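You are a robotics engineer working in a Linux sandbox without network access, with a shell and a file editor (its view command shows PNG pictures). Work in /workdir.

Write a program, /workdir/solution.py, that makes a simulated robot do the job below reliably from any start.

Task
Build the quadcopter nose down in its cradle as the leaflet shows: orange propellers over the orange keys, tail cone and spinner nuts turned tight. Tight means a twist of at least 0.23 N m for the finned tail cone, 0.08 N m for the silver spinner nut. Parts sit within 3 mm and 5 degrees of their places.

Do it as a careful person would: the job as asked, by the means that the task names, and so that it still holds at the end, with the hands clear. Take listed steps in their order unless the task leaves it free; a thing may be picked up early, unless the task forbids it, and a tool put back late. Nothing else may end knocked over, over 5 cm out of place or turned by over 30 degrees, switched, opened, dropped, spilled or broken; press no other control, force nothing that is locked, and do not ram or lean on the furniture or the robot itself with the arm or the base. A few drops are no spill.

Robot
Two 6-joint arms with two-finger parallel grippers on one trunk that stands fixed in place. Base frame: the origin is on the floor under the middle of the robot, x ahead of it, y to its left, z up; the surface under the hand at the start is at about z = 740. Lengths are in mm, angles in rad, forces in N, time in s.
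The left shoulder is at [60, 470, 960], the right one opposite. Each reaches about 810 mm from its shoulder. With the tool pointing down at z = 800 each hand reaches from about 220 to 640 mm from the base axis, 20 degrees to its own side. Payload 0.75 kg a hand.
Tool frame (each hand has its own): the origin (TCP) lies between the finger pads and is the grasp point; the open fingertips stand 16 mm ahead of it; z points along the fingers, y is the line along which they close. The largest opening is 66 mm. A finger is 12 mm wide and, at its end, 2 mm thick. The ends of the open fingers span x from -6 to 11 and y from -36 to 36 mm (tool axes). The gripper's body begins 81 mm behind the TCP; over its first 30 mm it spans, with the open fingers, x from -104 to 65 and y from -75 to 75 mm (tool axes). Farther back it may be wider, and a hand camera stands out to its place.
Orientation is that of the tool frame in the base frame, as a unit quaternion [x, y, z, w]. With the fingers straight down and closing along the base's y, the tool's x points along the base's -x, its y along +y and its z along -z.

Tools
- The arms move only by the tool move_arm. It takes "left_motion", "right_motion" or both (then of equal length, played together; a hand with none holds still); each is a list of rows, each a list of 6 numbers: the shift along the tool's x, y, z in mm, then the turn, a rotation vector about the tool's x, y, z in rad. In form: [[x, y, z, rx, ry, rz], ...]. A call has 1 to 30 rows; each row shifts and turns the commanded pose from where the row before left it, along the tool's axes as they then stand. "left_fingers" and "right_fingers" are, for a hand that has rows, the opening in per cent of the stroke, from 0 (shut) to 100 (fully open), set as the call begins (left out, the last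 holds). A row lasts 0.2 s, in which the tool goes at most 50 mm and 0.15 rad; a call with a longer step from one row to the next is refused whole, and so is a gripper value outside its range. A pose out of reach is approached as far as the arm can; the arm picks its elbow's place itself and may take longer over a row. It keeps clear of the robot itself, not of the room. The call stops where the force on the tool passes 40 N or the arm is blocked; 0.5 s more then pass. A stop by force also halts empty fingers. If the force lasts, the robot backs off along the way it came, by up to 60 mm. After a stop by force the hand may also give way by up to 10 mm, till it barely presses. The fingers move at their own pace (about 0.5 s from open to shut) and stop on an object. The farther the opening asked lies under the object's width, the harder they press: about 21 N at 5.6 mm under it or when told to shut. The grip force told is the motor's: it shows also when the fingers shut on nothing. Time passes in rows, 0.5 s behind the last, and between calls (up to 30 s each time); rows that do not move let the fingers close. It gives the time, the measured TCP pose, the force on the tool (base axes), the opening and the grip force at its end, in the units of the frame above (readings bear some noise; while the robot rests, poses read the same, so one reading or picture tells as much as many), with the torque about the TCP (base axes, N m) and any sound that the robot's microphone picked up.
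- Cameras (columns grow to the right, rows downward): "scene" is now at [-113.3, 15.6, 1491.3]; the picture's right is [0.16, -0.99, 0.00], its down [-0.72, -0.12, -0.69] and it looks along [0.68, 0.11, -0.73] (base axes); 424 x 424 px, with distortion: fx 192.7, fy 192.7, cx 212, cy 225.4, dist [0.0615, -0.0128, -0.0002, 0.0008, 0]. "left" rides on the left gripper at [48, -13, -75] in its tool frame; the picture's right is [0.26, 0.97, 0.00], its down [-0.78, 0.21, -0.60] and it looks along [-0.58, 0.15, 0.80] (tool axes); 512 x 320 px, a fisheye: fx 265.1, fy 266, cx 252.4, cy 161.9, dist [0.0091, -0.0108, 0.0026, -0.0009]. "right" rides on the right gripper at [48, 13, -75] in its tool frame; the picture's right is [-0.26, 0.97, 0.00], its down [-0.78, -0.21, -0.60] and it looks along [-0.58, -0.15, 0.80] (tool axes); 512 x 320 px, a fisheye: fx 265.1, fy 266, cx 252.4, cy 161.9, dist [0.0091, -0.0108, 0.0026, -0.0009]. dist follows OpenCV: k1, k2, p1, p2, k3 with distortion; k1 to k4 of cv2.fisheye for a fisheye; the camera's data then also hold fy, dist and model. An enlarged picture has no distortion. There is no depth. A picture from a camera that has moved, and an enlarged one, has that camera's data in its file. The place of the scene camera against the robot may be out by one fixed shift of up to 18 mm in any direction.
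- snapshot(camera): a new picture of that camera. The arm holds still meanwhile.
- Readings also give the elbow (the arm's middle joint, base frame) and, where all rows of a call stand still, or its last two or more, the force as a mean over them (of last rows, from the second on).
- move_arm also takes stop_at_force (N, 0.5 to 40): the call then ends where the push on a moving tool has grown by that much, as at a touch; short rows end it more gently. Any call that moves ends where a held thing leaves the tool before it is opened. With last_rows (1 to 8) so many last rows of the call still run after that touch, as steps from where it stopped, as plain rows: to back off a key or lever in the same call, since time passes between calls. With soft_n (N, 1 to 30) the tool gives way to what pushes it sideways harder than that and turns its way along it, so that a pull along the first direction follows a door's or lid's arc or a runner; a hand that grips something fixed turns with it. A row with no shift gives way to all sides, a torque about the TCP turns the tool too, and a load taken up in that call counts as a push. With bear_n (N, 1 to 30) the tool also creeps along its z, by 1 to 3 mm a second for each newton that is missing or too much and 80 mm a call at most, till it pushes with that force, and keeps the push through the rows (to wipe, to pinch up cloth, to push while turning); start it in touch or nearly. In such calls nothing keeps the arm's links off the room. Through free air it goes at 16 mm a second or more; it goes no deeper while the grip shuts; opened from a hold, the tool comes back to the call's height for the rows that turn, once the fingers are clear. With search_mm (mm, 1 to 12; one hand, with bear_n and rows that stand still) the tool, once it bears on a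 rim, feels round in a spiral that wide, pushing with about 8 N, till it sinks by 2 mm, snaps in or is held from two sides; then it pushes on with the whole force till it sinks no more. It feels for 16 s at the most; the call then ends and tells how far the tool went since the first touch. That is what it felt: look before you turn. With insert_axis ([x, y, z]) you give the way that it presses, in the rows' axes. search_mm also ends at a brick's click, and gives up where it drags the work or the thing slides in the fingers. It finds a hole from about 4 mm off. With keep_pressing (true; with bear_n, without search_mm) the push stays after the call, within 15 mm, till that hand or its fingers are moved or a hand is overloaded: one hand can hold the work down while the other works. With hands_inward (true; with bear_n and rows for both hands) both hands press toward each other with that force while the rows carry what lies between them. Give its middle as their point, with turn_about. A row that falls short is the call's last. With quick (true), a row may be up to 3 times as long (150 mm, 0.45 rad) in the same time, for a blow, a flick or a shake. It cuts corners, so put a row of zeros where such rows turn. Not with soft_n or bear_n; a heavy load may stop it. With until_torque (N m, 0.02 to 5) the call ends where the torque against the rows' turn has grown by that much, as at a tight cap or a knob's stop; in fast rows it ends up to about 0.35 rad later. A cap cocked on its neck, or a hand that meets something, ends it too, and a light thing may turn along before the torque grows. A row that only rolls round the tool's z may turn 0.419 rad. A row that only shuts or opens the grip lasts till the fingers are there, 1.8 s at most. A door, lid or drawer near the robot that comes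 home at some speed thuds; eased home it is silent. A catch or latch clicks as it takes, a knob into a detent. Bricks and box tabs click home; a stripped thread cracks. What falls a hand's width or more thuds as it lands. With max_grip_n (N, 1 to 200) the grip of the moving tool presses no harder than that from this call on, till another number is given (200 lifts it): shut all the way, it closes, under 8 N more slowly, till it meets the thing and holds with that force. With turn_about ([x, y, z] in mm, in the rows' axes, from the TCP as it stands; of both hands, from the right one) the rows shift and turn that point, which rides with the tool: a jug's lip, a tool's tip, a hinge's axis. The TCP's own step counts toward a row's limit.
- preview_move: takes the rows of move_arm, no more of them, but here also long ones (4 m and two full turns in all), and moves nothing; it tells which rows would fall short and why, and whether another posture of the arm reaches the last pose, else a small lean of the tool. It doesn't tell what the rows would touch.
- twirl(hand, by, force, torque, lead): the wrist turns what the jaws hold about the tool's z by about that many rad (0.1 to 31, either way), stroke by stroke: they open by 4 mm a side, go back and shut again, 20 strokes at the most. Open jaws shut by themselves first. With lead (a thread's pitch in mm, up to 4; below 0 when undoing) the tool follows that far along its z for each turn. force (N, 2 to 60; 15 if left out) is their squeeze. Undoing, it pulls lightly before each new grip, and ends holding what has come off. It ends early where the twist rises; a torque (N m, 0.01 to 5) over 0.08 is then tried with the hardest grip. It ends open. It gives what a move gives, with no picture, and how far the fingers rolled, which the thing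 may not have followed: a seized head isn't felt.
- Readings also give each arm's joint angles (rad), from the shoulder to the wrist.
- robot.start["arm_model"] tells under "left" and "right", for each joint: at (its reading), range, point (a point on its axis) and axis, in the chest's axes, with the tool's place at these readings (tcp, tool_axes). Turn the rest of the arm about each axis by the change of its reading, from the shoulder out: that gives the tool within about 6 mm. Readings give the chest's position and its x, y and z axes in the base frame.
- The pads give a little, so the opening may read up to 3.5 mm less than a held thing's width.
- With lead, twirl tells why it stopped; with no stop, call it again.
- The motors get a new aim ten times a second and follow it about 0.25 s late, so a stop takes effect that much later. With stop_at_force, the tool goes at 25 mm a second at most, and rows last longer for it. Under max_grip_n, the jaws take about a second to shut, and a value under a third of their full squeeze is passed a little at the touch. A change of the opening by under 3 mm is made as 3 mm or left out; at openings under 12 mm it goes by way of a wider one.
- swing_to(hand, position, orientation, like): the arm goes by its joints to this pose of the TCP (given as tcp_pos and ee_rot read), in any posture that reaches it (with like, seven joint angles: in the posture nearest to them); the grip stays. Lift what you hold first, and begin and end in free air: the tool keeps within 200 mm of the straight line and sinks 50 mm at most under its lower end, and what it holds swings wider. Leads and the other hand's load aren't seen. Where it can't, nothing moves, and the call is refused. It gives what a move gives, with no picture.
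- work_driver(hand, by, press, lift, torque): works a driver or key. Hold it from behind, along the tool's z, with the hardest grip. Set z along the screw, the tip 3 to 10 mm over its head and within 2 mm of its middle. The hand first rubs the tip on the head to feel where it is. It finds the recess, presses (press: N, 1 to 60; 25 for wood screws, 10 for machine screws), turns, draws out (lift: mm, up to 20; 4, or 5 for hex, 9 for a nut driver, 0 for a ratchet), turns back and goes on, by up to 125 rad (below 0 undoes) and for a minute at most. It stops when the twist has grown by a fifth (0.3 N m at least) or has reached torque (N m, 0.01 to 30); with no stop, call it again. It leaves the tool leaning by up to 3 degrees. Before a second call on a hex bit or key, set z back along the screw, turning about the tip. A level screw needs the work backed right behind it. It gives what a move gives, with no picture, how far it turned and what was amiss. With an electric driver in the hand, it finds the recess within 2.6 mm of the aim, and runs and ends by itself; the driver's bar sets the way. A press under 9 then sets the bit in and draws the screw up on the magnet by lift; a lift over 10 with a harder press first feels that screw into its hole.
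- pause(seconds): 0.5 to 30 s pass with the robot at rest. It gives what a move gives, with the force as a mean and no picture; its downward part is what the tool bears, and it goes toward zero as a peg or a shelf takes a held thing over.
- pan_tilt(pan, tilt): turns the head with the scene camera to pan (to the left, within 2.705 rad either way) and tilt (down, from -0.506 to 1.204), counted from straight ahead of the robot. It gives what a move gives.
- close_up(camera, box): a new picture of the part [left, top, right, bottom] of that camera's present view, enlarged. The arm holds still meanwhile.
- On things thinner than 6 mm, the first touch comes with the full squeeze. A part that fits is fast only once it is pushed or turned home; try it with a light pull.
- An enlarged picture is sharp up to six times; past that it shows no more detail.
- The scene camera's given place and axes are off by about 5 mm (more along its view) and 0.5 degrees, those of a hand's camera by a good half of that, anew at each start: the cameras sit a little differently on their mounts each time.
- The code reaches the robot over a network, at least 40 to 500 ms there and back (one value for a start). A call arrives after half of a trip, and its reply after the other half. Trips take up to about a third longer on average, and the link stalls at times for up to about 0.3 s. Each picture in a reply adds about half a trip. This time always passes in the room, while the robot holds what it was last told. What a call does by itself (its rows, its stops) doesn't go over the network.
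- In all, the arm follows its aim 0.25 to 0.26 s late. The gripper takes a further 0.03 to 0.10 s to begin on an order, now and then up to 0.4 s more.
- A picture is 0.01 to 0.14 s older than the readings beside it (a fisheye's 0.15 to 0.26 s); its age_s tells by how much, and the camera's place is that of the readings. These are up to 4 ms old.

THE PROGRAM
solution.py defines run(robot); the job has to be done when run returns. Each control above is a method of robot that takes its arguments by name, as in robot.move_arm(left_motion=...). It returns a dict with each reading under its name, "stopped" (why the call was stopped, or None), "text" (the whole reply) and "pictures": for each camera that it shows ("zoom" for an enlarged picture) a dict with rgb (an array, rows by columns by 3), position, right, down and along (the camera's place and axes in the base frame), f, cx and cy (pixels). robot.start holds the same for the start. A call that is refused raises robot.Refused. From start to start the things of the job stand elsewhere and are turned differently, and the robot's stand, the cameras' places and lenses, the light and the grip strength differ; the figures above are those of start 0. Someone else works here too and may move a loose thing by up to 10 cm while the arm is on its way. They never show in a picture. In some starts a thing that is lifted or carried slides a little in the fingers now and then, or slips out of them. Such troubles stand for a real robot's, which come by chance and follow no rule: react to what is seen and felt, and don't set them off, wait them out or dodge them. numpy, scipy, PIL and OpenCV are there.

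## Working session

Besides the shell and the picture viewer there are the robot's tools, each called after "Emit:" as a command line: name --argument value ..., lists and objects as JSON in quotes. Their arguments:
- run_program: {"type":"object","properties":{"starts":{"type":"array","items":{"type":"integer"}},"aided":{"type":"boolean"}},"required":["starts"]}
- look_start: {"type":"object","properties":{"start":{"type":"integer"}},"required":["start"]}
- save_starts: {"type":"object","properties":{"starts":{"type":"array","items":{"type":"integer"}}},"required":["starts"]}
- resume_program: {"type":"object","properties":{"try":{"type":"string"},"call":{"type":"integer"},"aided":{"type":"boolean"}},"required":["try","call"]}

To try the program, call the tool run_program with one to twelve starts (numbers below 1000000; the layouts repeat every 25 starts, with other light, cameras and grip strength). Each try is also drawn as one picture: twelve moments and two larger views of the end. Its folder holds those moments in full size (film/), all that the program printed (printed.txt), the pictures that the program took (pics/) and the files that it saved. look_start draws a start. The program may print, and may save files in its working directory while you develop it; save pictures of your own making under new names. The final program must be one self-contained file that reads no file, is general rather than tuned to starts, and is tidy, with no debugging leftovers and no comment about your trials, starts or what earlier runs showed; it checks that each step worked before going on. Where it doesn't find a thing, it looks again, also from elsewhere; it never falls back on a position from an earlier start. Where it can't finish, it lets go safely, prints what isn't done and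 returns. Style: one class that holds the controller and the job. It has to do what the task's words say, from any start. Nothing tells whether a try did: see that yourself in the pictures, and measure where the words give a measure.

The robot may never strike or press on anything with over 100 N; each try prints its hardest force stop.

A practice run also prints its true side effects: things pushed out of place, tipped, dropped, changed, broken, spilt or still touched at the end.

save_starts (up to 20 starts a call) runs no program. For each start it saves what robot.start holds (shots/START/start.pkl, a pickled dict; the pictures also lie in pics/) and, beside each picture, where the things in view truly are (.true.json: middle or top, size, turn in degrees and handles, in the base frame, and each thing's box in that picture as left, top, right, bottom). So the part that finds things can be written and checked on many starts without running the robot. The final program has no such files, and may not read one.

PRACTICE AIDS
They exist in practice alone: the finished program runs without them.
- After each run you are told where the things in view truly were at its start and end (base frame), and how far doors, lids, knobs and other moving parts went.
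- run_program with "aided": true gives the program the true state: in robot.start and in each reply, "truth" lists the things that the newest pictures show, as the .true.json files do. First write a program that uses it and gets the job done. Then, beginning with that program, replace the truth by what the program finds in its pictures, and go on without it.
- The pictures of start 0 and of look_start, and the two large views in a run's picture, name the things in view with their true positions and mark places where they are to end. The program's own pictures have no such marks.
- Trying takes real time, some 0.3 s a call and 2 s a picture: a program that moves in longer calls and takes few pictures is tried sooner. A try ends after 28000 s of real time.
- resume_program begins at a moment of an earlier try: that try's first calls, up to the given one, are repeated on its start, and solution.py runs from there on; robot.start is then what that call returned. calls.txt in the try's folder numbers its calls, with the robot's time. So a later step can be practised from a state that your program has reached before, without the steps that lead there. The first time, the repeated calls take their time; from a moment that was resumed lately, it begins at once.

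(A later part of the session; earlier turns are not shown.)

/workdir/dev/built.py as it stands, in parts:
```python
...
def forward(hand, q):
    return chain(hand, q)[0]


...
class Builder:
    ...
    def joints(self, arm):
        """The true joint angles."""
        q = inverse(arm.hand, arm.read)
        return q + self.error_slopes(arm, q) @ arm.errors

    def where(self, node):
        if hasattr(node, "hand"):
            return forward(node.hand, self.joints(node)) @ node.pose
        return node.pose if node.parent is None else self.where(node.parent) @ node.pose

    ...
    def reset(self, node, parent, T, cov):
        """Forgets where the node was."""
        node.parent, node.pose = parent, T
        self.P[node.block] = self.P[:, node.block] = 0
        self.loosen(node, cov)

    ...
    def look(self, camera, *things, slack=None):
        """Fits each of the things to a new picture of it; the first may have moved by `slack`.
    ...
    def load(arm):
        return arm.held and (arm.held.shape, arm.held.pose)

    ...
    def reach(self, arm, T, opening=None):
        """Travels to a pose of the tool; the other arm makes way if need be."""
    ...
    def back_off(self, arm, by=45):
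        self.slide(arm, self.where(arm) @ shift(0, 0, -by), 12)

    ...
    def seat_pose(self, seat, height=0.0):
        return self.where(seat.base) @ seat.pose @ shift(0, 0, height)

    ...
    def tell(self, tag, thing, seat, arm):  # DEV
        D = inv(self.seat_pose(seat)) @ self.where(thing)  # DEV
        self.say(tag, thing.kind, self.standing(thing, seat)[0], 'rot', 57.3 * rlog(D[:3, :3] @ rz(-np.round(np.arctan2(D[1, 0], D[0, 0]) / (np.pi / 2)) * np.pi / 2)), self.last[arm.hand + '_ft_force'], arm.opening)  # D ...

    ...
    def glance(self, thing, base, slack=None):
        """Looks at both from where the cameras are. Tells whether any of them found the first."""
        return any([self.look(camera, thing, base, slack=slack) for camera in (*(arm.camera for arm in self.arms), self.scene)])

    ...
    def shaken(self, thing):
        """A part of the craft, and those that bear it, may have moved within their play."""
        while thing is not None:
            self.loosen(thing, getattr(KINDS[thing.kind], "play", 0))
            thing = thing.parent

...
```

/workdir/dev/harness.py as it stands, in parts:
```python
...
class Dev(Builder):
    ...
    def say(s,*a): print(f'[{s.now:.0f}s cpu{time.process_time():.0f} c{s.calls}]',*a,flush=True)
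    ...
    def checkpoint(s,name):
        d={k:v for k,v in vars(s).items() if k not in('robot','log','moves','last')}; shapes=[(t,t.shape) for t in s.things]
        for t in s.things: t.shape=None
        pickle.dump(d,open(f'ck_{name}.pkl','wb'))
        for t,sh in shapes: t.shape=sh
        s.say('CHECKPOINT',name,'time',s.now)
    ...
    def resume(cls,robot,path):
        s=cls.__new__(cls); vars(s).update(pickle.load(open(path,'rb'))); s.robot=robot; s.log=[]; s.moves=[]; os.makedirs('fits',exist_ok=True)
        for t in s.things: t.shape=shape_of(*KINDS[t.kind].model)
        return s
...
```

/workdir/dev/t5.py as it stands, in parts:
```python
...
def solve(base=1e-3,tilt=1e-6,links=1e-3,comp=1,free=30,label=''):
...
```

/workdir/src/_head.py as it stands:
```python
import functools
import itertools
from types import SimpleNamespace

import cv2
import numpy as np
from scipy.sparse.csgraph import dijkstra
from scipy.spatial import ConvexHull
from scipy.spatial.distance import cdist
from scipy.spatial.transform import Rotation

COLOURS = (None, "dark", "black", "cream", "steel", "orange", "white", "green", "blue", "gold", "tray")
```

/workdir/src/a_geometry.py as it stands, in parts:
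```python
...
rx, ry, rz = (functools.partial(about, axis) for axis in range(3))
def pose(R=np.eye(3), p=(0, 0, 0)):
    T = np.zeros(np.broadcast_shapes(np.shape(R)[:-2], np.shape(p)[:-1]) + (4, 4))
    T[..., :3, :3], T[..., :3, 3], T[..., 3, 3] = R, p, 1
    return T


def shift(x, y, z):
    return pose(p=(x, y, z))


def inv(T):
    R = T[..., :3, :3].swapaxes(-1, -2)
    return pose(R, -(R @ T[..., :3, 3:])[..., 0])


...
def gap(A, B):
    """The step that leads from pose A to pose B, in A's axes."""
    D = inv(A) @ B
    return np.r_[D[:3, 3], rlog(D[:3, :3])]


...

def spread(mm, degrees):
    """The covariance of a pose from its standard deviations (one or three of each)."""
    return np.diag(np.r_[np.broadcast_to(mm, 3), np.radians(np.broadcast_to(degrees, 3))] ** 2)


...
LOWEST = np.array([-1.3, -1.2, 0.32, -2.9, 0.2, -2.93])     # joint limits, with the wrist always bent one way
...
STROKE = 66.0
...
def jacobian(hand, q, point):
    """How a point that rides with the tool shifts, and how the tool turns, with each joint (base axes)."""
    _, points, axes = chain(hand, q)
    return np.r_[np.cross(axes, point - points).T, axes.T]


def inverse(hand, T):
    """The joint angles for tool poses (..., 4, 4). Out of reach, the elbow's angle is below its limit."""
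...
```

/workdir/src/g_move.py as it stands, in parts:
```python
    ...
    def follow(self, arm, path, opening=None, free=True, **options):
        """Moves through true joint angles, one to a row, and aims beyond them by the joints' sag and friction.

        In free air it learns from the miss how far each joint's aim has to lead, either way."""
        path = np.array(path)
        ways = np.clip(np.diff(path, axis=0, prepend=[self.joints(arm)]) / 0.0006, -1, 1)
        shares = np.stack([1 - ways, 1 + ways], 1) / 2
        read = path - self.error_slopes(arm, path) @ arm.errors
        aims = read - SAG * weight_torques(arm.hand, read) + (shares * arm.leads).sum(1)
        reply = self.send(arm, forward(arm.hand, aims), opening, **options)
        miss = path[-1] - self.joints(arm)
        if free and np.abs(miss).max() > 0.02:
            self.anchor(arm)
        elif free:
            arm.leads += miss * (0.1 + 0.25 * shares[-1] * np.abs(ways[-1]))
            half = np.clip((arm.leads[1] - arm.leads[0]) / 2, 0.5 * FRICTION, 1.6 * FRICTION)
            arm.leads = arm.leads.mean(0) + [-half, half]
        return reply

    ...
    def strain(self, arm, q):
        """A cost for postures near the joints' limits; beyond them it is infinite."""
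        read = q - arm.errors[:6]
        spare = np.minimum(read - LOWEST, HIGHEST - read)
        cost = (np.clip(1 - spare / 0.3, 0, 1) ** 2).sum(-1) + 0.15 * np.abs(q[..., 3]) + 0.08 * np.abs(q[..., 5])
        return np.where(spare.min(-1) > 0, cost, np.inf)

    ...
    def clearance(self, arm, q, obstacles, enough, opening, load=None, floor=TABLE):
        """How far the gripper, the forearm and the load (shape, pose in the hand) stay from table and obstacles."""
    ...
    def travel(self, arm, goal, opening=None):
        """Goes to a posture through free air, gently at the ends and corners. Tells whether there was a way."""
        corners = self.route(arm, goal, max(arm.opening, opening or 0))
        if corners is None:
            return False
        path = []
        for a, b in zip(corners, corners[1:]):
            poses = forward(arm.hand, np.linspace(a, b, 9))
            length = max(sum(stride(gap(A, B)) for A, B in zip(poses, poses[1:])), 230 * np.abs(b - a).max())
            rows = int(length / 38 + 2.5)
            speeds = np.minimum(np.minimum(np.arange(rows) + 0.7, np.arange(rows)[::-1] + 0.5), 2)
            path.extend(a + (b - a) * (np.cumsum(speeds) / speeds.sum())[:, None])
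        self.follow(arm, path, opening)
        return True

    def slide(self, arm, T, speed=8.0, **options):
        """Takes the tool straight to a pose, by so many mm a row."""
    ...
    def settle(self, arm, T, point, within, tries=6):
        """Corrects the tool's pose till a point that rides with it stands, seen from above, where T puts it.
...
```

```bash
cd /workdir; cat dev/harness.py dev/core.py solution.py dev/fits.py dev/show.py; rm dev/cal1.pkl; df -h /workdir | tail -1; du -sh runs
```

```text
from core import *
import pickle,os,time,sys,traceback,copy
np.set_printoptions(precision=2,suppress=True,linewidth=200)
def truth_kind(n):
    for k in ('fuselage','wing holder','parts holder','wing','pack','controller','cone','orange propeller','white propeller','nut'):
        if k in n: return k
def truth_pose(t,kind):
    sh=shape_of(*KINDS[kind].model); R=rz(np.radians(t['yaw']))
    if kind=='fuselage' and t['tilt']>170: R=R@rx(np.pi)
    if kind=='wing': R=R@(ry(np.radians(t['tilt'])) if t['tilt']<30 else rx(np.radians(t['tilt'])))
    return pose(R,np.array(t['centre'])-R@sh.middle)
def draw(pic,fit,expected=None,shape=None,label=''):
    im=(255*(pic.rgb[...,::-1]/255.)**0.7).astype(np.uint8)
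    if fit is not None:
        for (u,v),k in zip(project(pic,apply(fit.pose,fit.edges.points))+.5,fit.fits): im[max(int(v),0):int(v)+2,max(int(u),0):int(u)+2]=(0,255,0) if k>0.35 else (0,0,255)
    cv2.putText(im,label,(3,28),0,0.55,(0,255,255),1); return im
class Dev(Builder):
    verbose=1
    def __init__(s,robot):
        s.log=[]; s.moves=[]; s.n=0; s.calls=0; s.tag=''; s.now=0; os.makedirs('fits',exist_ok=True); super().__init__(robot)
    def say(s,*a): print(f'[{s.now:.0f}s cpu{time.process_time():.0f} c{s.calls}]',*a,flush=True)
    def call(s,name,**k):
        r=super().call(name,**k); s.calls+=1; s.now=r['time']; s.last=r
        odd=[l for l in r['text'].split('\n') if l and not l.startswith(('time:','left_','right_','chest','head pan','left joints allow','right joints allow'))]
        if odd and getattr(s,'texts',1): s.say('   TEXT',' | '.join(odd)[:300])
        return r
    def follow(s,arm,path,*a,**k):
        q0=inverse(arm.hand,arm.read); path=np.array(path); prev=path[-2] if len(path)>1 else s.joints(arm)
        want=path[-1]-s.error_slopes(arm,path[-1])@arm.errors
        r=super().follow(arm,path,*a,**k)
        s.moves.append(dict(hand=arm.hand,q0=q0,want=want,last=path[-1]-prev,cmd=inverse(arm.hand,arm.command),q=inverse(arm.hand,arm.read),held=arm.held and arm.held.kind,tag=s.tag,rows=len(path)))
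        return r
    def enlarge(s,camera,points,**k):
        p=super().enlarge(camera,points,**k)
        if p is not None:
            s.calls+=1
            if getattr(s,'keep',0): s.log.append(dict(tag=s.tag,cam=camera.name,pic=dict(rgb=p.rgb,f=p.f,cx=p.centre[0]+.5,cy=p.centre[1]+.5,position=p.told[:3,3],right=p.told[:3,0],down=p.told[:3,1],along=p.told[:3,2]),
                C=s.where(camera),things=[(t.kind,s.where(t)) for t in s.things],arms={a.hand:(s.joints(a),a.opening,s.where(a)) for a in s.arms}))
        return p
    def seen(s,pic,camera,thing,expected,fit):
        s.n+=1; d=gap(expected,fit.pose); mv=apply(fit.pose,thing.shape.middle)-apply(expected,thing.shape.middle)
        lab=f'{s.n} {camera.name} {thing.kind} q{fit.quality:.2f} n{fit.count} d{np.hypot(*mv[:2]):.1f}/{mv[2]:.1f} r{np.degrees(np.linalg.norm(d[3:])):.1f}'
        cv2.imwrite(f'fits/{s.n}.jpg',draw(pic,fit,label=lab))
        if s.verbose: s.say('  fit',lab)
    def from_truth(s,truth,kinds=None):
        for t in truth:
            k=truth_kind(t['name'])
            if k in KINDS and (kinds is None or k in kinds): s.add_thing(k,truth_pose(t,k),spread(1.5,3))
    def named(s,kind): return [t for t in s.things if t.kind==kind]
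    def dump(s): pickle.dump(s.log,open('log.pkl','wb')); pickle.dump(s.moves,open('moves.pkl','wb'))
    def checkpoint(s,name):
        d={k:v for k,v in vars(s).items() if k not in('robot','log','moves','last')}; shapes=[(t,t.shape) for t in s.things]
        for t in s.things: t.shape=None
        pickle.dump(d,open(f'ck_{name}.pkl','wb'))
        for t,sh in shapes: t.shape=sh
        s.say('CHECKPOINT',name,'time',s.now)
    @classmethod
    def resume(cls,robot,path):
        s=cls.__new__(cls); vars(s).update(pickle.load(open(path,'rb'))); s.robot=robot; s.log=[]; s.moves=[]; os.makedirs('fits',exist_ok=True)
        for t in s.things: t.shape=shape_of(*KINDS[t.kind].model)
        return s
def guarded(f):
    def run(robot):
        box=[]
        try: f(robot,box)
        except Exception: print(traceback.format_exc()[-1500:])
        finally:
            if box: box[0].dump()
    return run
def start0(robot,box):
    b=Dev.resume(robot,'/workdir/runs/010_start0/ck_cal.pkl'); box.append(b)
    for a in b.arms: a.leads=np.array([-FRICTION,FRICTION])
    for t in b.things:
        if t.kind!='cradle': t.pose=shift(11.5,3.5,.4)@t.pose
    b.add_thing('leaflet',shift(760,170,740),spread(1,1))
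    return b
box_=box
KINDS['leaflet']=kind((lambda:([solid(box_((-40,40),200,(0,270)),'white')],[]),))
import glob as _g, os as _o
def _build():
    return ''.join(open(f).read()+('' if f.split('/')[-1][0] in 'efghijk' else '\n\n') for f in ['/workdir/src/_head.py']+sorted(_g.glob('/workdir/src/[a-z]_*.py')))
_s=_build()
if not _o.path.exists('/workdir/dev/built.py') or open('/workdir/dev/built.py').read()!=_s:
    open(f'/workdir/dev/built.{_o.getpid()}','w').write(_s); _o.replace(f'/workdir/dev/built.{_o.getpid()}','/workdir/dev/built.py')
exec(compile(_s,'/workdir/dev/built.py','exec'),globals())
import sys; sys.path.insert(0,'/workdir/dev')
from harness import *
@guarded
def run(robot,box):
    b=Dev.resume(robot,'/workdir/runs/025_start0/ck_nut_started.pkl'); box.append(b); L,R=b.arms; b.verbose=0; b.keep=0
    n=[t for t in b.things if t.kind=='nut' and t.parent is not None][0]; part=KINDS['nut']; seat=b.seat; wing=seat.base
    def truth():
        r=robot.close_up(camera='right',box=[100,0,420,320]); b.calls+=1
        return [(t['centre'],t['yaw']) for t in r['truth'] if t['centre'][2]>935]
    b.back_off(L); b.shaken(wing); b.glance(wing,n); h=5.7
    arc=b.best_arc(n,b.seat_pose(seat,2),[t for t in b.things if 'prop' in t.kind]); G=arc.grasp; arm=arc.arm
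    print(arm.hand,G[:3,2],np.degrees([arc.start,arc.end]),np.degrees(arc.gate))
    at=lambda a,h:b.seat_pose(seat,h)@pose(rz(a))@G
    def sweep(a0,a1,h,wait=0,pace=.13,**k):
        A=np.linspace(a0,a1,2+int(abs(a1-a0)/pace)); A=np.r_[[a0]*wait,A[1:]]
        return b.follow(L,inverse('left',at(A,h)@inv(L.pose)),**k)
    b.reach(L,at(arc.gate,h)@shift(0,0,-28),24); b.slide(L,at(arc.gate,h)); sweep(arc.gate,arc.start,h)
    err=lambda a,h:(gap(at(a,h),b.where(L))*[1,1,1,57,57,57])[:3]
    for k in range(2):
        sweep(arc.start,arc.end,h); e=err(arc.end,h); sweep(arc.end,arc.start,h); print('dry',e,err(arc.start,h))
    k=0
    while h>0.8:
        r=sweep(arc.start,arc.end,h-1.5,3,opening=0,free=False); e=err(arc.end,h); o=L.opening
        h-=.8*(arc.start-arc.end)/6.283
        sweep(arc.end,arc.start,h,2,opening=24); k+=1
        if k%4==0 or h<=.8:
            b.reset(n,wing,seat.pose@shift(0,0,h),spread((.3,.3,1),(2,2,.1))); b.shaken(wing); b.glance(wing,n); b.glance(n,wing); print(round(h,2)); b.tell('seen',n,seat,L)
        b.say(e,o,err(arc.start,h),truth())
    b.arc=arc; b.h=h; b.checkpoint('nut_low')
import sys,glob,cv2
from mont import mont
d=glob.glob(f'/workdir/runs/{int(sys.argv[1].split(":")[0]):03d}_start{(sys.argv[1].split(":")+["*"])[1]}')[0]
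ix=[]
for a in sys.argv[4:]:
    p=list(map(int,a.split('-'))); ix+=range(p[0],p[-1]+1)
cv2.imwrite('/workdir/v/a.png',mont([cv2.resize(cv2.imread(f'{d}/fits/{i}.jpg'),(512,512)) for i in ix],int(sys.argv[2]),float(sys.argv[3])))
import sys,pickle,cv2,glob,numpy as np
from mont import mont
def load(run,s=''): return pickle.load(open(glob.glob(f'/workdir/runs/{int(run):03d}_start{s or "*"}')[0]+'/log.pkl','rb'))
def bgr(e,g=0.7): return (255*(e['pic']['rgb'][...,::-1]/255.)**g).astype(np.uint8)
if __name__=='__main__':
    L=load(sys.argv[1]); cols=int(sys.argv[2]); sc=float(sys.argv[3]); sel=sys.argv[4:]
    idx=[]
    for a in sel:
        if a.isdigit(): idx.append(int(a))
        else: idx+=[i for i,e in enumerate(L) if e['tag']==a.rstrip('*') and (('dist' in e['pic'])==a.endswith('*'))]
    cv2.imwrite('/workdir/v/a.png',mont([bgr(L[i]) for i in idx],cols,sc,[f"{i} {L[i]['tag']}" for i in idx]))
/dev/vda        252G  2.8G   79G   4% /
1.3G	runs
```

View /workdir/start0/pics/000_scene.png

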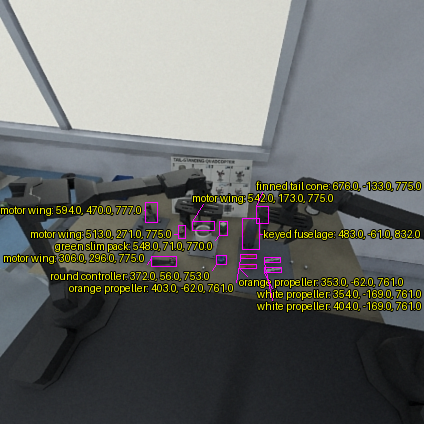

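```bash
cd /workdir; ls runs/028_start0 shots/0; cat runs/028_start0/printed.txt | tail -30; python -c "
import json
for t in json.load(open('shots/0/pics/'+[f for f in __import__('os').listdir('shots/0/pics') if 'scene' in f and 'true' in f][0])): print(t)
" 2>&1 | cut -c1-260
```

```text
runs/028_start0:
calls.txt
film
film.png
fits
log.pkl
moves.pkl
pics
printed.txt
solution.py

shots/0:
pics
start.pkl
[700s cpu3 c584] [-2.96 -2.21 -6.06] 12.2 [-0.16  4.85 -1.51] [([437.0, 42.0, 943.0], -135.0), ([436.0, 42.0, 958.0], 24.0)]
[713s cpu3 c588] [-0.23 -2.32 -2.13] 13.9 [ 0.16  4.31 -1.2 ] [([436.0, 42.0, 943.0], -137.0), ([436.0, 42.0, 958.0], -156.0)]
[726s cpu3 c592] [-0.61 -2.25 -2.69] 13.9 [1.83 4.59 7.48] [([436.0, 43.0, 943.0], -135.0), ([436.0, 42.0, 958.0], 24.0)]
2.59
[739s cpu4 c601] seen nut [ 0.33 -0.51  2.48] rot [ 0.82 -0.21 -0.  ] [1.4, -1.8, -0.3] 24.1
[739s cpu4 c602] [ 0.36 -3.69  2.12] 14.3 [ 4.74  1.59 13.68] [([438.0, 43.0, 943.0], -134.0), ([437.0, 43.0, 958.0], -153.0)]
[754s cpu4 c606] [ 2.7  -3.16  2.74] 13.9 [1.08 4.19 1.41] [([437.0, 43.0, 944.0], 66.0), ([437.0, 43.0, 958.0], 29.0)]
[767s cpu4 c610] [ 0.25 -2.64  1.69] 14.6 [0.77 3.57 5.1 ] [([437.0, 43.0, 943.0], 65.0), ([437.0, 43.0, 957.0], -147.0)]
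[780s cpu4 c614] [ 0.66 -1.31  6.01] 15.0 [1.16 1.38 2.9 ] [([437.0, 43.0, 944.0], 67.0), ([437.0, 43.0, 957.0], 40.0)]
1.03
[792s cpu5 c625] seen nut [ 0.6  -0.24  0.54] rot [ 0.64 -0.3   0.  ] [-1.5, 1.8, -0.2] 24.1
[792s cpu5 c626] [ 2.03 -1.86  1.04] 15.0 [-0.76  2.21 -1.07] [([437.0, 43.0, 944.0], -107.0), ([437.0, 43.0, 956.0], -134.0)]
[801s cpu5 c627]    TEXT stopped in row 25 (left hand): the held thing left the tool; the commanded pose is now the measured one
Traceback (most recent call last):
  File "/workdir/dev/harness.py", line 65, in run
    try: f(robot,box)
         ~^^^^^^^^^^^
  File "solution.py", line 23, in run
    r=sweep(arc.start,arc.end,h-1.5,3,opening=0,free=False); e=err(arc.end,h); o=L.opening
  File "solution.py", line 16, in sweep
    return b.follow(L,inverse('left',at(A,h)@inv(L.pose)),**k)
           ~~~~~~~~^^^^^^^^^^^^^^^^^^^^^^^^^^^^^^^^^^^^^^^^^^^
  File "/workdir/dev/harness.py", line 30, in follow
    r=super().follow(arm,path,*a,**k)
  File "/workdir/dev/built.py", line 1135, in follow
    reply = self.send(arm, forward(arm.hand, aims), opening, **options)
  File "/workdir/dev/built.py", line 1123, in send
    raise Setback(f"the {arm.hand} arm was stopped: {reply['stopped']}")
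RuntimeError: the left arm was stopped: stopped in row 25 (left hand): the held thing left the tool; the commanded pose is now the measured one

time_s
things
```

```bash
cd /workdir/dev; export OPENBLAS_NUM_THREADS=1; cat > t15.py <<'E'
from harness import *
import glob
M=pickle.load(open('/workdir/runs/028_start0/moves.pkl','rb'))
np.set_printoptions(precision=3,suppress=True,linewidth=200)
for m in M[3:22]:
    h=m['hand']; d=gap(forward(h,m['cmd']),forward(h,m['q'])); T=forward(h,m['cmd'])
    print(m['rows'],'cmd',m['cmd'],'q-cmd',np.round(1e3*(m['q']-m['cmd'])),'last',np.round(1e3*m['last']),'dp',np.round(T[:3,:3]@d[:3],1))
E
python t15.py; python - <<'E'
import pickle
s=pickle.load(open('/workdir/shots/0/start.pkl','rb'))
for j in s['arm_model']['left']['joints'] if 'joints' in s['arm_model']['left'] else s['arm_model']['left']: print(j)
E
```

```text
4 cmd [0.831 0.661 0.851 0.018 1.447 0.015] q-cmd [ 8.  7.  3. -1.  4.  4.] last [ -1.   6.  12.  -0. -19.  -1.] dp [-4.3 -2.2 -5. ]
12 cmd [ 0.9    0.964  0.261 -0.171  1.896  1.56 ] q-cmd [-1. -2. 24.  3. -8. -3.] last [   0.   85. -166.   -6.  102.  110.] dp [-0.5  0.7 -5.9]
24 cmd [ 0.771  0.96   0.274  0.212  1.891 -1.521] q-cmd [ 7. 11.  7. -5.  4.  9.] last [  -0.   79. -156.    5.   97. -111.] dp [-3.  -1.2 -8.4]
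24 cmd [ 0.898  0.913  0.338 -0.168  1.86   1.556] q-cmd [ 0. 30.  9.  2. -2.  3.] last [   0.   85. -166.   -6.  102.  110.] dp [ -0.3  -0.4 -19.6]
24 cmd [ 0.77   0.958  0.278  0.21   1.889 -1.523] q-cmd [  4.   2.  21.  -2. -12.   4.] last [  -0.   79. -156.    5.   97. -111.] dp [-1.1 -1.3 -7.4]
24 cmd [ 0.895  0.94   0.292 -0.174  1.886  1.551] q-cmd [  0.  55. -65.   1.  45.  -8.] last [   0.   85. -166.   -6.  102.  110.] dp [ -1.5   0.6 -12.8]
27 cmd [ 0.77   0.948  0.305  0.207  1.876 -1.525] q-cmd [  6. -41.  86.  -1. -42.  -2.] last [  -0.   71. -139.    5.   89. -113.] dp [-3.8 -1.  -1.4]
26 cmd [ 0.899  0.964  0.269 -0.172  1.897  1.559] q-cmd [ -0.  -1.  31.   0. -13.   0.] last [   0.   81. -160.   -6.   99.  110.] dp [-0.2  0.6 -8.1]
27 cmd [ 0.77   0.947  0.306  0.207  1.875 -1.527] q-cmd [-3. 15.  6. -3.  5. 15.] last [  -0.   69. -135.    5.   87. -113.] dp [  0.6   2.3 -10.5]
26 cmd [ 0.898  0.963  0.273 -0.17   1.895  1.557] q-cmd [-4.  9. 13.  4. -4. -4.] last [   0.   79. -154.   -5.   96.  111.] dp [ 0.9  1.3 -8.9]
27 cmd [ 0.77   0.943  0.316  0.207  1.871 -1.528] q-cmd [ 4. 18. -2. -3. 10.  9.] last [  -0.   68. -132.    5.   85. -114.] dp [-2.2  0.  -9.6]
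26 cmd [ 0.898  0.921  0.334 -0.172  1.868  1.556] q-cmd [ -0.  40. -43.  -0.  34.  -0.] last [   0.   76. -149.   -5.   94.  112.] dp [ -0.9   0.9 -10.3]
27 cmd [ 0.77   0.941  0.322  0.206  1.867 -1.528] q-cmd [  6. -17.  50.   3. -30.   0.] last [  -0.   66. -129.    5.   84. -114.] dp [-3.1 -2.9 -4.5]
26 cmd [ 0.894  0.888  0.396 -0.166  1.831  1.559] q-cmd [ -1.  38. -30.   3.  28.  -2.] last [   0.   74. -145.   -5.   91.  112.] dp [ -0.8   0.9 -12.8]
27 cmd [ 0.782  1.001  0.216  0.183  1.934 -1.525] q-cmd [  6. -28.  54.  -1. -32.   8.] last [  -0.   51.  -98.    5.   69. -117.] dp [-2.3 -3.   0.4]
26 cmd [ 0.905  0.971  0.254 -0.192  1.913  1.539] q-cmd [  0.  50. -57.  -3.  41.  -4.] last [  0.  47. -91.  -6.  65. 115.] dp [ -1.4   1.3 -12.2]
27 cmd [ 0.782  1.001  0.216  0.183  1.933 -1.525] q-cmd [ 2. 10. -6.  3.  2. 13.] last [  -0.   52. -100.    5.   70. -117.] dp [-0.9 -1.2 -3.8]
26 cmd [ 0.906  0.971  0.251 -0.197  1.916  1.54 ] q-cmd [ 0. 22.  6.  2.  6.  2.] last [   0.   52. -100.   -6.   69.  114.] dp [ -1.3   0.5 -14.1]
27 cmd [ 0.782  1.002  0.216  0.183  1.933 -1.525] q-cmd [  3. -20.  52.   0. -28.   9.] last [  -0.   56. -108.    5.   74. -117.] dp [-1.2 -1.4 -3.3]
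at
range
point
axis
slides
tcp
tool_axes
```

```bash
cd /workdir; python - <<'E'
import re
p='src/g_move.py'; s=open(p).read()
s=s.replace('''        miss = path[-1] - self.joints(arm)
        if free and''','''        J = jacobian(arm.hand, path[-1], self.where(arm)[:3, 3]) * np.repeat((1, 200), 3)[:, None]
        miss = np.linalg.solve(J.T @ J + 40 ** 2 * np.eye(6), J.T @ J @ (path[-1] - self.joints(arm)))
        if free and''')
s=s.replace('''        In free air it learns from the miss how far each joint's aim has to lead, either way."""''','''        In free air it learns how far each joint's aim has to lead, either way, from the miss that shows at the tool."""''')
s=s.replace('''            rows = int(length / 38 + 2.5)
            speeds = np.minimum(np.minimum(np.arange(rows) + 0.7, np.arange(rows)[::-1] + 0.5), 2)
            path.extend(a + (b - a) * (np.cumsum(speeds) / speeds.sum())[:, None])
''','''            path.extend(a + (b - a) * eased(length / 38)[:, None])
''')
open(p,'w').write(s)
p='src/a_geometry.py'; s=open(p).read()
s=s.replace('''def spread(mm, degrees):''','''def eased(rows):
    """The shares of a way of so many full rows that are done after each row, with a gentle start and end."""
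    k = np.arange(int(rows + 2.5))
    speeds = np.minimum(np.minimum(k + 0.7, k[::-1] + 0.5), 2)
    return np.cumsum(speeds) / speeds.sum()


def spread(mm, degrees):''')
open(p,'w').write(s)
E
cat > src/k_screw.py <<'E'
    # ---- turning

    def best_arc(self, thing, T, but):
        """The hand, the grasp and the range of headings that turn the part at T best in one stroke, and a heading in
        that range at which the hand can come and go."""
        part, best, pace = KINDS[thing.kind], SimpleNamespace(worth=0), np.radians(2.5)
        opening, runs = min(part.width + 7, STROKE), (np.arange(144)[:, None] + np.arange(64)) % 144
        for arm in self.arms:
            obstacles = self.obstacles(arm, [thing, *but], other_arm=False)
            for grasp, share in part.twists:
                q, backed = inverse(arm.hand, T @ pose(rz(pace * np.arange(144))) @ grasp @ pose(p=[[0 * Z], [-28 * Z]]))
                ease = (np.isfinite(self.strain(arm, q)) * (np.abs(q - np.roll(q, 1, 0)).max(1) < 0.2) * share
                        * np.interp(q[:, 2] - arm.errors[2], (LOWEST[2], 0.65), (0.3, 1)))
                if (np.minimum.accumulate(ease[runs], 1) * np.arange(64)).max() <= best.worth:
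                    continue
                ease[ease > 0] *= np.interp(self.clearance(arm, q[ease > 0], obstacles, 8, opening),
                                            (0.3, 0.5, 2.5, 8), (0, 0.12, 0.35, 1))
                i, gates = (ease > 0) & np.isfinite(self.strain(arm, backed)), np.full(144, -np.inf)
                spare = self.clearance(arm, backed[i], obstacles, 14, opening)
                gates[i] = np.where(spare > 1, spare - 3 * self.strain(arm, backed[i]), -np.inf)
                worth = np.minimum.accumulate(ease[runs], 1) * np.arange(64) * np.isfinite(np.maximum.accumulate(gates[runs], 1))
                first, length = np.unravel_index(worth.argmax(), worth.shape)
                if worth.max() > best.worth:
                    best = SimpleNamespace(worth=worth.max(), arm=arm, grasp=grasp, opening=opening, end=pace * first,
                                           start=pace * (first + length),
                                           gate=pace * (first + gates[runs[first, :length + 1]].argmax()))
        return best

    def swing(self, arc, T, start, end, wait=0, pace=0.12, **options):
        """Swings the hand round the axis of T from one heading to another, after `wait` rows for the fingers."""
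        headings = start + (end - start) * np.r_[np.zeros(wait), eased(abs(end - start) / pace)]
        return self.follow(arc.arm, inverse(arc.arm.hand, T @ pose(rz(headings)) @ arc.grasp @ inv(arc.arm.pose)), **options)
E
cat > solution.py <<'E'
import sys; sys.path.insert(0,'/workdir/dev')
from harness import *
@guarded
def run(robot,box):
    b=Dev.resume(robot,'/workdir/runs/025_start0/ck_nut_started.pkl'); box.append(b); L,R=b.arms; b.verbose=0; b.keep=0
    n=[t for t in b.things if t.kind=='nut' and t.parent is not None][0]; part=KINDS['nut']; seat=b.seat; wing=seat.base
    def truth():
        r=robot.close_up(camera='right',box=[100,0,420,320]); b.calls+=1
        return [(t['centre'],t['yaw']) for t in r['truth'] if t['centre'][2]>935]
    b.back_off(L); b.shaken(wing); b.glance(wing,n); h=5.7
    arc=b.best_arc(n,b.seat_pose(seat,2),[t for t in b.things if 'prop' in t.kind]); G=arc.grasp; arm=arc.arm
    print(arm.hand,G[:3,2],np.degrees([arc.start,arc.end]),np.degrees(arc.gate))
    at=lambda a,h:b.seat_pose(seat,h)@pose(rz(a))@G
    b.reach(L,at(arc.gate,h)@shift(0,0,-28),24); b.slide(L,at(arc.gate,h)); b.swing(arc,b.seat_pose(seat,h),arc.gate,arc.start)
    err=lambda a,h:(gap(at(a,h),b.where(L))*[1,1,1,57,57,57])[:3]
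    k=0
    while h>0.9:
        e0=err(arc.start,h); c=b.calls; b.settle(L,at(arc.start,h),(PAD_X,0,13),1.6,3); c=b.calls-c
        try: r=b.swing(arc,b.seat_pose(seat,h-1),arc.start,arc.end,3,opening=0,free=False,until_torque=0.1)
        except Setback as x: print(x)
        e=err(arc.end,h); o=L.opening; tq=b.last['left_wrist_torque']; D=inv(b.seat_pose(seat))@b.where(L)@inv(G); a=arc.start-(arc.start-np.arctan2(D[1,0],D[0,0])+.3)%(2*np.pi)+.3
        h-=.8*(arc.start-a)/6.283
        b.swing(arc,b.seat_pose(seat,h),a,arc.start,2,opening=24); k+=1
        if k%4==0 or h<=.9:
            b.reset(n,wing,seat.pose@shift(0,0,h),spread((.3,.3,1),(2,2,.1))); b.shaken(wing); b.look(L.camera,wing,n); print(round(h,2)); b.tell('own',n,seat,L); b.glance(n,wing);  b.tell('seen',n,seat,L)
        b.say(e0,c,round(np.degrees(arc.start-a)),e,o,tq,truth())
        if k>30: break
    b.arc=arc; b.h=h; b.checkpoint('nut_low')
E
```

```text
(no output)
```

Emit:
resume_program --try "025_start0" --call 541 --aided true

```text
start 0: the program ran to its end; ended at 824 s after 89 calls; force stops 0; side effects: none; picture: runs/029_start0/film.png
truly, at the start (base frame, mm): keyed fuselage middle [483.0, -61.0, 832.0], turned -90.0 degrees; green slim pack middle [548.0, 71.0, 770.0], turned 57.0 degrees; round controller middle [372.0, 56.0, 753.0], turned -172.0 degrees; motor wing middle [306.0, 296.0, 775.0], turned -82.0 degrees; orange propeller middle [353.0, -62.0, 761.0], turned -70.0 degrees; motor wing middle [594.0, 470.0, 777.0], turned 45.0 degrees; white propeller middle [354.0, -169.0, 761.0], turned -70.0 degrees; motor wing middle [513.0, 271.0, 775.0], turned -178.0 degrees; orange propeller middle [403.0, -62.0, 761.0], turned -70.0 degrees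; motor wing middle [542.0, 173.0, 775.0], turned 101.0 degrees; white propeller middle [404.0, -169.0, 761.0], turned -70.0 degrees; finned tail cone middle [676.0, -133.0, 775.0], turned -110.0 degrees; silver spinner nut middle [599.0, -335.0, 749.0], turned -121.0 degrees; silver spinner nut middle [319.0, 125.0, 749.0], turned -112.0 degrees; silver spinner nut middle [400.0, -314.0, 749.0], turned 31.0 degrees; silver spinner nut middle [413.0, -254.0, 755.0], turned -63.0 degrees
truly, at the end (base frame, mm): keyed fuselage middle [440.0, 150.0, 838.0], turned 90.0 degrees; green slim pack middle [548.0, 70.0, 770.0], turned 56.0 degrees; round controller middle [372.0, 56.0, 753.0], turned -172.0 degrees; motor wing middle [371.0, 149.0, 915.0], turned 180.0 degrees; orange propeller middle [353.0, -62.0, 761.0], turned -70.0 degrees; motor wing middle [440.0, 79.0, 914.0], turned -90.0 degrees; white propeller middle [354.0, -169.0, 761.0], turned -70.0 degrees; motor wing middle [441.0, 218.0, 915.0], turned 90.0 degrees; orange propeller middle [440.0, 43.0, 943.0], turned -138.0 degrees; motor wing middle [596.0, 120.0, 752.0], turned -167.0 degrees; white propeller middle [404.0, -168.0, 761.0], turned -70.0 degrees; finned tail cone middle [676.0, -133.0, 775.0], turned -110.0 degrees; silver spinner nut middle [599.0, -335.0, 749.0], turned -121.0 degrees; silver spinner nut middle [440.0, 42.0, 956.0], turned 64.0 degrees; silver spinner nut middle [400.0, -314.0, 749.0], turned 31.0 degrees; silver spinner nut middle [413.0, -254.0, 755.0], turned -63.0 degrees
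1
[670s cpu2 c574] seen nut [0.19 0.05 4.28] rot [-0.56 -0.33 -0.  ] [-3.3, 5.7, -2.3] 24.1
[670s cpu2 c575] [ 1.85  0.73 -0.7 ] 1 150 [ 0.27 -1.13  1.  ] 14.3 [-0.04, -0.04, 0.06] [([437.0, 43.0, 943.0], -135.0), ([437.0, 43.0, 959.0], 167.0)]
[687s cpu2 c581] [ 1.32  0.6  -1.19] 3 150 [ 3.43  0.54 -0.09] 15.0 [-0.01, -0.07, 0.03] [([438.0, 43.0, 944.0], -140.0), ([437.0, 43.0, 959.0], 21.0)]
[700s cpu2 c584] [-0.8   0.   -1.13] 0 150 [ 0.29 -0.5  -0.56] 15.0 [0.0, -0.1, 0.09] [([437.0, 43.0, 943.0], -140.0), ([437.0, 42.0, 958.0], -128.0)]
[712s cpu2 c587] [ 0.38 -0.2  -0.89] 0 150 [-0.41 -0.98 -0.9 ] 13.9 [-0.03, -0.1, 0.08] [([437.0, 42.0, 943.0], -140.0), ([437.0, 42.0, 958.0], 82.0)]
3.04
[725s cpu3 c591] own nut [0.19 0.1  2.99] rot [-0.5  -0.21 -0.  ] [-3.6, 6.8, -2.0] 24.5
[725s cpu3 c595] seen nut [0.29 0.1  2.93] rot [-0.54 -0.29 -0.01] [-3.6, 6.8, -2.0] 24.5
[725s cpu3 c596] [-0.86  0.99 -0.17] 0 150 [-1.    0.07  0.21] 14.6 [0.01, -0.05, 0.11] [([437.0, 43.0, 943.0], -140.0), ([437.0, 42.0, 958.0], -63.0)]
[741s cpu3 c599] [0.31 0.94 0.72] 0 150 [0.71 0.07 0.75] 15.0 [0.01, -0.04, 0.07] [([438.0, 42.0, 943.0], -139.0), ([438.0, 42.0, 957.0], 148.0)]
[753s cpu3 c602] [ 0.4  -0.91  0.5 ] 0 150 [1.8  1.06 0.23] 14.3 [-0.02, -0.07, 0.07] [([439.0, 43.0, 943.0], -138.0), ([438.0, 42.0, 957.0], -5.0)]
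[766s cpu3 c605] [-0.57 -0.87 -0.77] 0 150 [ 1.59  1.91 -1.32] 13.9 [-0.04, -0.05, 0.04] [([439.0, 42.0, 943.0], -138.0), ([439.0, 42.0, 956.0], -147.0)]
1.71
[779s cpu3 c609] own nut [0.34 0.4  2.74] rot [-0.71 -0.18  0.  ] [1.6, -2.1, 0.8] 23.8
[779s cpu4 c613] seen nut [0.38 0.38 2.33] rot [-0.68 -0.25  0.  ] [1.6, -2.1, 0.8] 23.8
[779s cpu4 c614] [-0.24 -0.71  0.68] 0 150 [ 1.77  0.06 -0.11] 15.0 [-0.01, -0.11, 0.1] [([439.0, 42.0, 943.0], -138.0), ([439.0, 42.0, 956.0], 68.0)]
[795s cpu4 c618] [ 2.06 -0.04 -0.37] 1 150 [ 0.52  0.48 -0.11] 15.0 [-0.11, -0.04, 0.11] [([440.0, 43.0, 943.0], -138.0), ([440.0, 42.0, 956.0], -80.0)]
[809s cpu4 c621] [-0.16  1.21  0.16] 0 150 [ 1.88  1.07 -0.3 ] 14.3 [0.03, -0.08, 0.07] [([440.0, 43.0, 943.0], -138.0), ([441.0, 42.0, 955.0], 128.0)]
0.71
[822s cpu4 c625] own nut [0.13 0.09 0.92] rot [-0.68 -0.29  0.  ] [-4.3, 5.4, -1.2] 24.1
[822s cpu4 c629] seen nut [0.22 0.12 0.97] rot [-0.71 -0.3   0.01] [-4.3, 5.4, -1.2] 24.1
[822s cpu4 c630] [0.05 0.31 1.06] 0 150 [-1.86 -1.1   1.25] 15.0 [0.0, -0.06, 0.12] [([440.0, 43.0, 943.0], -138.0), ([440.0, 42.0, 956.0], 64.0)]
[822s cpu4 c630] CHECKPOINT nut_low time 822.1
```

```bash
cd /workdir; cat > solution.py <<'E'
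import sys; sys.path.insert(0,'/workdir/dev')
from harness import *
@guarded
def run(robot,box):
    b=Dev.resume(robot,'/workdir/runs/029_start0/ck_nut_low.pkl'); box.append(b); L,R=b.arms; b.verbose=0; b.keep=0
    n=[t for t in b.things if t.kind=='nut' and t.parent is not None][0]; part=KINDS['nut']; seat=b.seat; wing=seat.base
    def truth():
        r=robot.close_up(camera='right',box=[100,0,420,320]); b.calls+=1
        return [(t['centre'],t['yaw']) for t in r['truth'] if t['centre'][2]>900 and t['centre'][1]<100]
    arc=b.arc; G=arc.grasp; h=b.h
    at=lambda a,h:b.seat_pose(seat,h)@pose(rz(a))@G
    err=lambda a,h:(gap(at(a,h),b.where(L))*[1,1,1,57,57,57])[:3]
    for k,tq in enumerate([.1,.1,.1,.1,.1,.2,.3,.5,None,None]):
        e0=err(arc.start,h); c=b.calls; b.settle(L,at(arc.start,h),(PAD_X,0,13),1.6,3); c=b.calls-c
        try: r=b.swing(arc,b.seat_pose(seat,h-1),arc.start,arc.end,3,opening=0,free=False,**({'until_torque':tq} if tq else {}))
        except Setback as x: pass
        o=L.opening; t=b.last['left_wrist_torque']; D=inv(b.seat_pose(seat))@b.where(L)@inv(G); a=arc.start-(arc.start-np.arctan2(D[1,0],D[0,0])+.3)%(2*np.pi)+.3
        h=max(0,h-.8*(arc.start-a)/6.283); e=err(a,h); t1=truth()
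        b.swing(arc,b.seat_pose(seat,h),a,arc.start,2,opening=24)
        b.say(tq,round(np.degrees(arc.start-a)),e,o,t,t1,truth())
    b.reset(n,wing,seat.pose@shift(0,0,h),spread((.3,.3,1),(2,2,.1))); b.shaken(wing); b.look(L.camera,wing,n); print(round(h,2)); b.tell('own',n,seat,L); b.glance(n,wing);  b.tell('seen',n,seat,L)
E
```

```text
(no output)
```

Emit:
resume_program --try "029_start0" --call 630 --aided true

```text
start 0: the program ran to its end; ended at 957 s after 63 calls; force stops 0; side effects: tq nut1 is still touched; picture: runs/030_start0/film.png
truly, at the start (base frame, mm): keyed fuselage middle [483.0, -61.0, 832.0], turned -90.0 degrees; green slim pack middle [548.0, 71.0, 770.0], turned 57.0 degrees; round controller middle [372.0, 56.0, 753.0], turned -172.0 degrees; motor wing middle [306.0, 296.0, 775.0], turned -82.0 degrees; orange propeller middle [353.0, -62.0, 761.0], turned -70.0 degrees; motor wing middle [594.0, 470.0, 777.0], turned 45.0 degrees; white propeller middle [354.0, -169.0, 761.0], turned -70.0 degrees; motor wing middle [513.0, 271.0, 775.0], turned -178.0 degrees; orange propeller middle [403.0, -62.0, 761.0], turned -70.0 degrees; motor wing middle [542.0, 173.0, 775.0], turned 101.0 degrees; white propeller middle [404.0, -169.0, 761.0], turned -70.0 degrees; finned tail cone middle [676.0, -133.0, 775.0], turned -110.0 degrees; silver spinner nut middle [599.0, -335.0, 749.0], turned -121.0 degrees; silver spinner nut middle [319.0, 125.0, 749.0], turned -112.0 degrees; silver spinner nut middle [400.0, -314.0, 749.0], turned 31.0 degrees; silver spinner nut middle [413.0, -254.0, 755.0], turned -63.0 degrees
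truly, at the end (base frame, mm): keyed fuselage middle [440.0, 150.0, 838.0], turned 90.0 degrees; green slim pack middle [548.0, 70.0, 770.0], turned 56.0 degrees; round controller middle [372.0, 56.0, 753.0], turned -172.0 degrees; motor wing middle [369.0, 150.0, 914.0], turned 180.0 degrees; orange propeller middle [353.0, -62.0, 761.0], turned -70.0 degrees; motor wing middle [439.0, 81.0, 915.0], turned -90.0 degrees; white propeller middle [354.0, -169.0, 761.0], turned -70.0 degrees; motor wing middle [439.0, 220.0, 914.0], turned 90.0 degrees; orange propeller middle [439.0, 44.0, 945.0], turned -109.0 degrees; motor wing middle [596.0, 120.0, 752.0], turned -167.0 degrees; white propeller middle [404.0, -168.0, 761.0], turned -70.0 degrees; finned tail cone middle [676.0, -133.0, 775.0], turned -110.0 degrees; silver spinner nut middle [599.0, -335.0, 749.0], turned -121.0 degrees; silver spinner nut middle [438.0, 45.0, 957.0], turned 65.0 degrees; silver spinner nut middle [400.0, -314.0, 749.0], turned 31.0 degrees; silver spinner nut middle [413.0, -254.0, 755.0], turned -63.0 degrees
 44.0, 957.0], 70.0)] [([440.0, 81.0, 915.0], -89.0), ([440.0, 45.0, 945.0], -130.0), ([440.0, 45.0, 957.0], 65.0)]
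[895s cpu1 c662] 0.1 150 [-1.86 -0.47  1.01] 15.0 [0.03, -0.02, 0.12] [([440.0, 79.0, 914.0], -91.0), ([440.0, 43.0, 943.0], -133.0), ([440.0, 43.0, 956.0], 63.0)] [([441.0, 79.0, 914.0], -90.0), ([442.0, 43.0, 943.0], -132.0), ([442.0, 42.0, 956.0], 65.0)]
[901s cpu1 c663]    TEXT stopped in row 23 (left hand): the held thing left the tool; the commanded pose is now the measured one
[907s cpu1 c667] 0.2 127 [-13.41  -6.13  -2.14] 0.0 [-0.01, 0.04, -0.06] [([438.0, 81.0, 915.0], -91.0), ([438.0, 46.0, 946.0], -135.0), ([437.0, 46.0, 958.0], 64.0)] [([439.0, 81.0, 915.0], -90.0), ([438.0, 45.0, 945.0], -122.0), ([438.0, 45.0, 958.0], 64.0)]
[913s cpu1 c668]    TEXT stopped in row 23 (left hand): the held thing left the tool; the commanded pose is now the measured one
[919s cpu1 c672] 0.3 129 [-14.65  -6.61  -0.12] 0.0 [0.03, -0.04, 0.01] [([438.0, 81.0, 915.0], -91.0), ([437.0, 45.0, 945.0], -122.0), ([437.0, 45.0, 958.0], 64.0)] [([438.0, 81.0, 915.0], -91.0), ([437.0, 45.0, 945.0], -122.0), ([437.0, 45.0, 958.0], 64.0)]
[925s cpu1 c673]    TEXT stopped in row 23 (left hand): the held thing left the tool; the commanded pose is now the measured one
[931s cpu1 c677] 0.5 124 [-13.56  -6.62  -0.81] 0.0 [-0.04, -0.05, 0.0] [([438.0, 81.0, 915.0], -91.0), ([437.0, 46.0, 945.0], -121.0), ([437.0, 45.0, 958.0], 64.0)] [([438.0, 81.0, 915.0], -90.0), ([437.0, 45.0, 945.0], -117.0), ([438.0, 45.0, 957.0], 64.0)]
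[936s cpu1 c678]    TEXT stopped in row 23 (left hand): the held thing left the tool; the commanded pose is now the measured one
[943s cpu1 c682] None 129 [-14.34  -6.61  -0.88] 0.0 [-0.02, 0.03, 0.01] [([438.0, 81.0, 915.0], -91.0), ([437.0, 46.0, 945.0], -117.0), ([437.0, 45.0, 958.0], 64.0)] [([438.0, 81.0, 915.0], -90.0), ([437.0, 45.0, 945.0], -117.0), ([437.0, 45.0, 957.0], 64.0)]
[948s cpu1 c683]    TEXT stopped in row 23 (left hand): the held thing left the tool; the commanded pose is now the measured one
[955s cpu1 c687] None 129 [-14.28  -6.65  -1.14] 0.0 [0.01, 0.03, -0.03] [([438.0, 81.0, 915.0], -91.0), ([438.0, 45.0, 945.0], -116.0), ([437.0, 45.0, 958.0], 64.0)] [([439.0, 81.0, 915.0], -90.0), ([439.0, 44.0, 945.0], -109.0), ([438.0, 45.0, 957.0], 65.0)]
0
[955s cpu1 c689] own nut [0.19 0.11 1.09] rot [-0.6 -0.3 -0. ] [-3.4, 5.5, -1.8] 24.1
[955s cpu2 c693] seen nut [0.25 0.16 1.14] rot [-0.62 -0.36 -0.  ] [-3.4, 5.5, -1.8] 24.1
```

```bash
cd /workdir; cat runs/$(ls runs | tail -1)/printed.txt | cut -c1-330
```

```text
[831s cpu1 c632]    TEXT stopped in row 22 (left hand): the held thing left the tool; the commanded pose is now the measured one
[837s cpu1 c636] 0.1 119 [-12.11  -6.7   -3.18] 0.0 [-0.04, -0.03, -0.02] [([438.0, 80.0, 914.0], -91.0), ([437.0, 44.0, 944.0], -138.0), ([437.0, 44.0, 957.0], 64.0)] [([438.0, 80.0, 914.0], -90.0), ([437.0, 44.0, 944.0], -137.0), ([438.0, 44.0, 956.0], 64.0)]
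[844s cpu1 c637]    TEXT stopped in row 23 (left hand): the held thing left the tool; the commanded pose is now the measured one
[850s cpu1 c641] 0.1 124 [-13.29  -5.99  -1.21] 0.0 [-0.02, -0.05, -0.01] [([437.0, 81.0, 915.0], -92.0), ([436.0, 46.0, 946.0], -138.0), ([436.0, 46.0, 958.0], 63.0)] [([439.0, 81.0, 915.0], -90.0), ([438.0, 45.0, 945.0], -137.0), ([438.0, 45.0, 958.0], 64.0)]
[858s cpu1 c643]    TEXT stopped in row 23 (left hand): the torque grew by the amount asked; the commanded pose is now the measured one
[864s cpu1 c648] 0.1 118 [-14.1   -6.78   2.82] 0.0 [-0.02, 0.02, 0.02] [([437.0, 80.0, 915.0], -92.0), ([436.0, 44.0, 944.0], -137.0), ([435.0, 44.0, 957.0], 63.0)] [([433.0, 82.0, 916.0], -96.0), ([428.0, 46.0, 946.0], -142.0), ([427.0, 46.0, 959.0], 58.0)]
[883s cpu1 c658] 0.1 151 [-9.89 -1.95 -0.41] 0.0 [0.0, -0.05, 0.02] [([445.0, 80.0, 914.0], -85.0), ([448.0, 44.0, 944.0], -132.0), ([448.0, 44.0, 957.0], 70.0)] [([440.0, 81.0, 915.0], -89.0), ([440.0, 45.0, 945.0], -130.0), ([440.0, 45.0, 957.0], 65.0)]
[895s cpu1 c662] 0.1 150 [-1.86 -0.47  1.01] 15.0 [0.03, -0.02, 0.12] [([440.0, 79.0, 914.0], -91.0), ([440.0, 43.0, 943.0], -133.0), ([440.0, 43.0, 956.0], 63.0)] [([441.0, 79.0, 914.0], -90.0), ([442.0, 43.0, 943.0], -132.0), ([442.0, 42.0, 956.0], 65.0)]
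[901s cpu1 c663]    TEXT stopped in row 23 (left hand): the held thing left the tool; the commanded pose is now the measured one
[907s cpu1 c667] 0.2 127 [-13.41  -6.13  -2.14] 0.0 [-0.01, 0.04, -0.06] [([438.0, 81.0, 915.0], -91.0), ([438.0, 46.0, 946.0], -135.0), ([437.0, 46.0, 958.0], 64.0)] [([439.0, 81.0, 915.0], -90.0), ([438.0, 45.0, 945.0], -122.0), ([438.0, 45.0, 958.0], 64.0)]
[913s cpu1 c668]    TEXT stopped in row 23 (left hand): the held thing left the tool; the commanded pose is now the measured one
[919s cpu1 c672] 0.3 129 [-14.65  -6.61  -0.12] 0.0 [0.03, -0.04, 0.01] [([438.0, 81.0, 915.0], -91.0), ([437.0, 45.0, 945.0], -122.0), ([437.0, 45.0, 958.0], 64.0)] [([438.0, 81.0, 915.0], -91.0), ([437.0, 45.0, 945.0], -122.0), ([437.0, 45.0, 958.0], 64.0)]
[925s cpu1 c673]    TEXT stopped in row 23 (left hand): the held thing left the tool; the commanded pose is now the measured one
[931s cpu1 c677] 0.5 124 [-13.56  -6.62  -0.81] 0.0 [-0.04, -0.05, 0.0] [([438.0, 81.0, 915.0], -91.0), ([437.0, 46.0, 945.0], -121.0), ([437.0, 45.0, 958.0], 64.0)] [([438.0, 81.0, 915.0], -90.0), ([437.0, 45.0, 945.0], -117.0), ([438.0, 45.0, 957.0], 64.0)]
[936s cpu1 c678]    TEXT stopped in row 23 (left hand): the held thing left the tool; the commanded pose is now the measured one
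[943s cpu1 c682] None 129 [-14.34  -6.61  -0.88] 0.0 [-0.02, 0.03, 0.01] [([438.0, 81.0, 915.0], -91.0), ([437.0, 46.0, 945.0], -117.0), ([437.0, 45.0, 958.0], 64.0)] [([438.0, 81.0, 915.0], -90.0), ([437.0, 45.0, 945.0], -117.0), ([437.0, 45.0, 957.0], 64.0)]
[948s cpu1 c683]    TEXT stopped in row 23 (left hand): the held thing left the tool; the commanded pose is now the measured one
[955s cpu1 c687] None 129 [-14.28  -6.65  -1.14] 0.0 [0.01, 0.03, -0.03] [([438.0, 81.0, 915.0], -91.0), ([438.0, 45.0, 945.0], -116.0), ([437.0, 45.0, 958.0], 64.0)] [([439.0, 81.0, 915.0], -90.0), ([439.0, 44.0, 945.0], -109.0), ([438.0, 45.0, 957.0], 65.0)]
0
[955s cpu1 c689] own nut [0.19 0.11 1.09] rot [-0.6 -0.3 -0. ] [-3.4, 5.5, -1.8] 24.1
[955s cpu2 c693] seen nut [0.25 0.16 1.14] rot [-0.62 -0.36 -0.  ] [-3.4, 5.5, -1.8] 24.1
```

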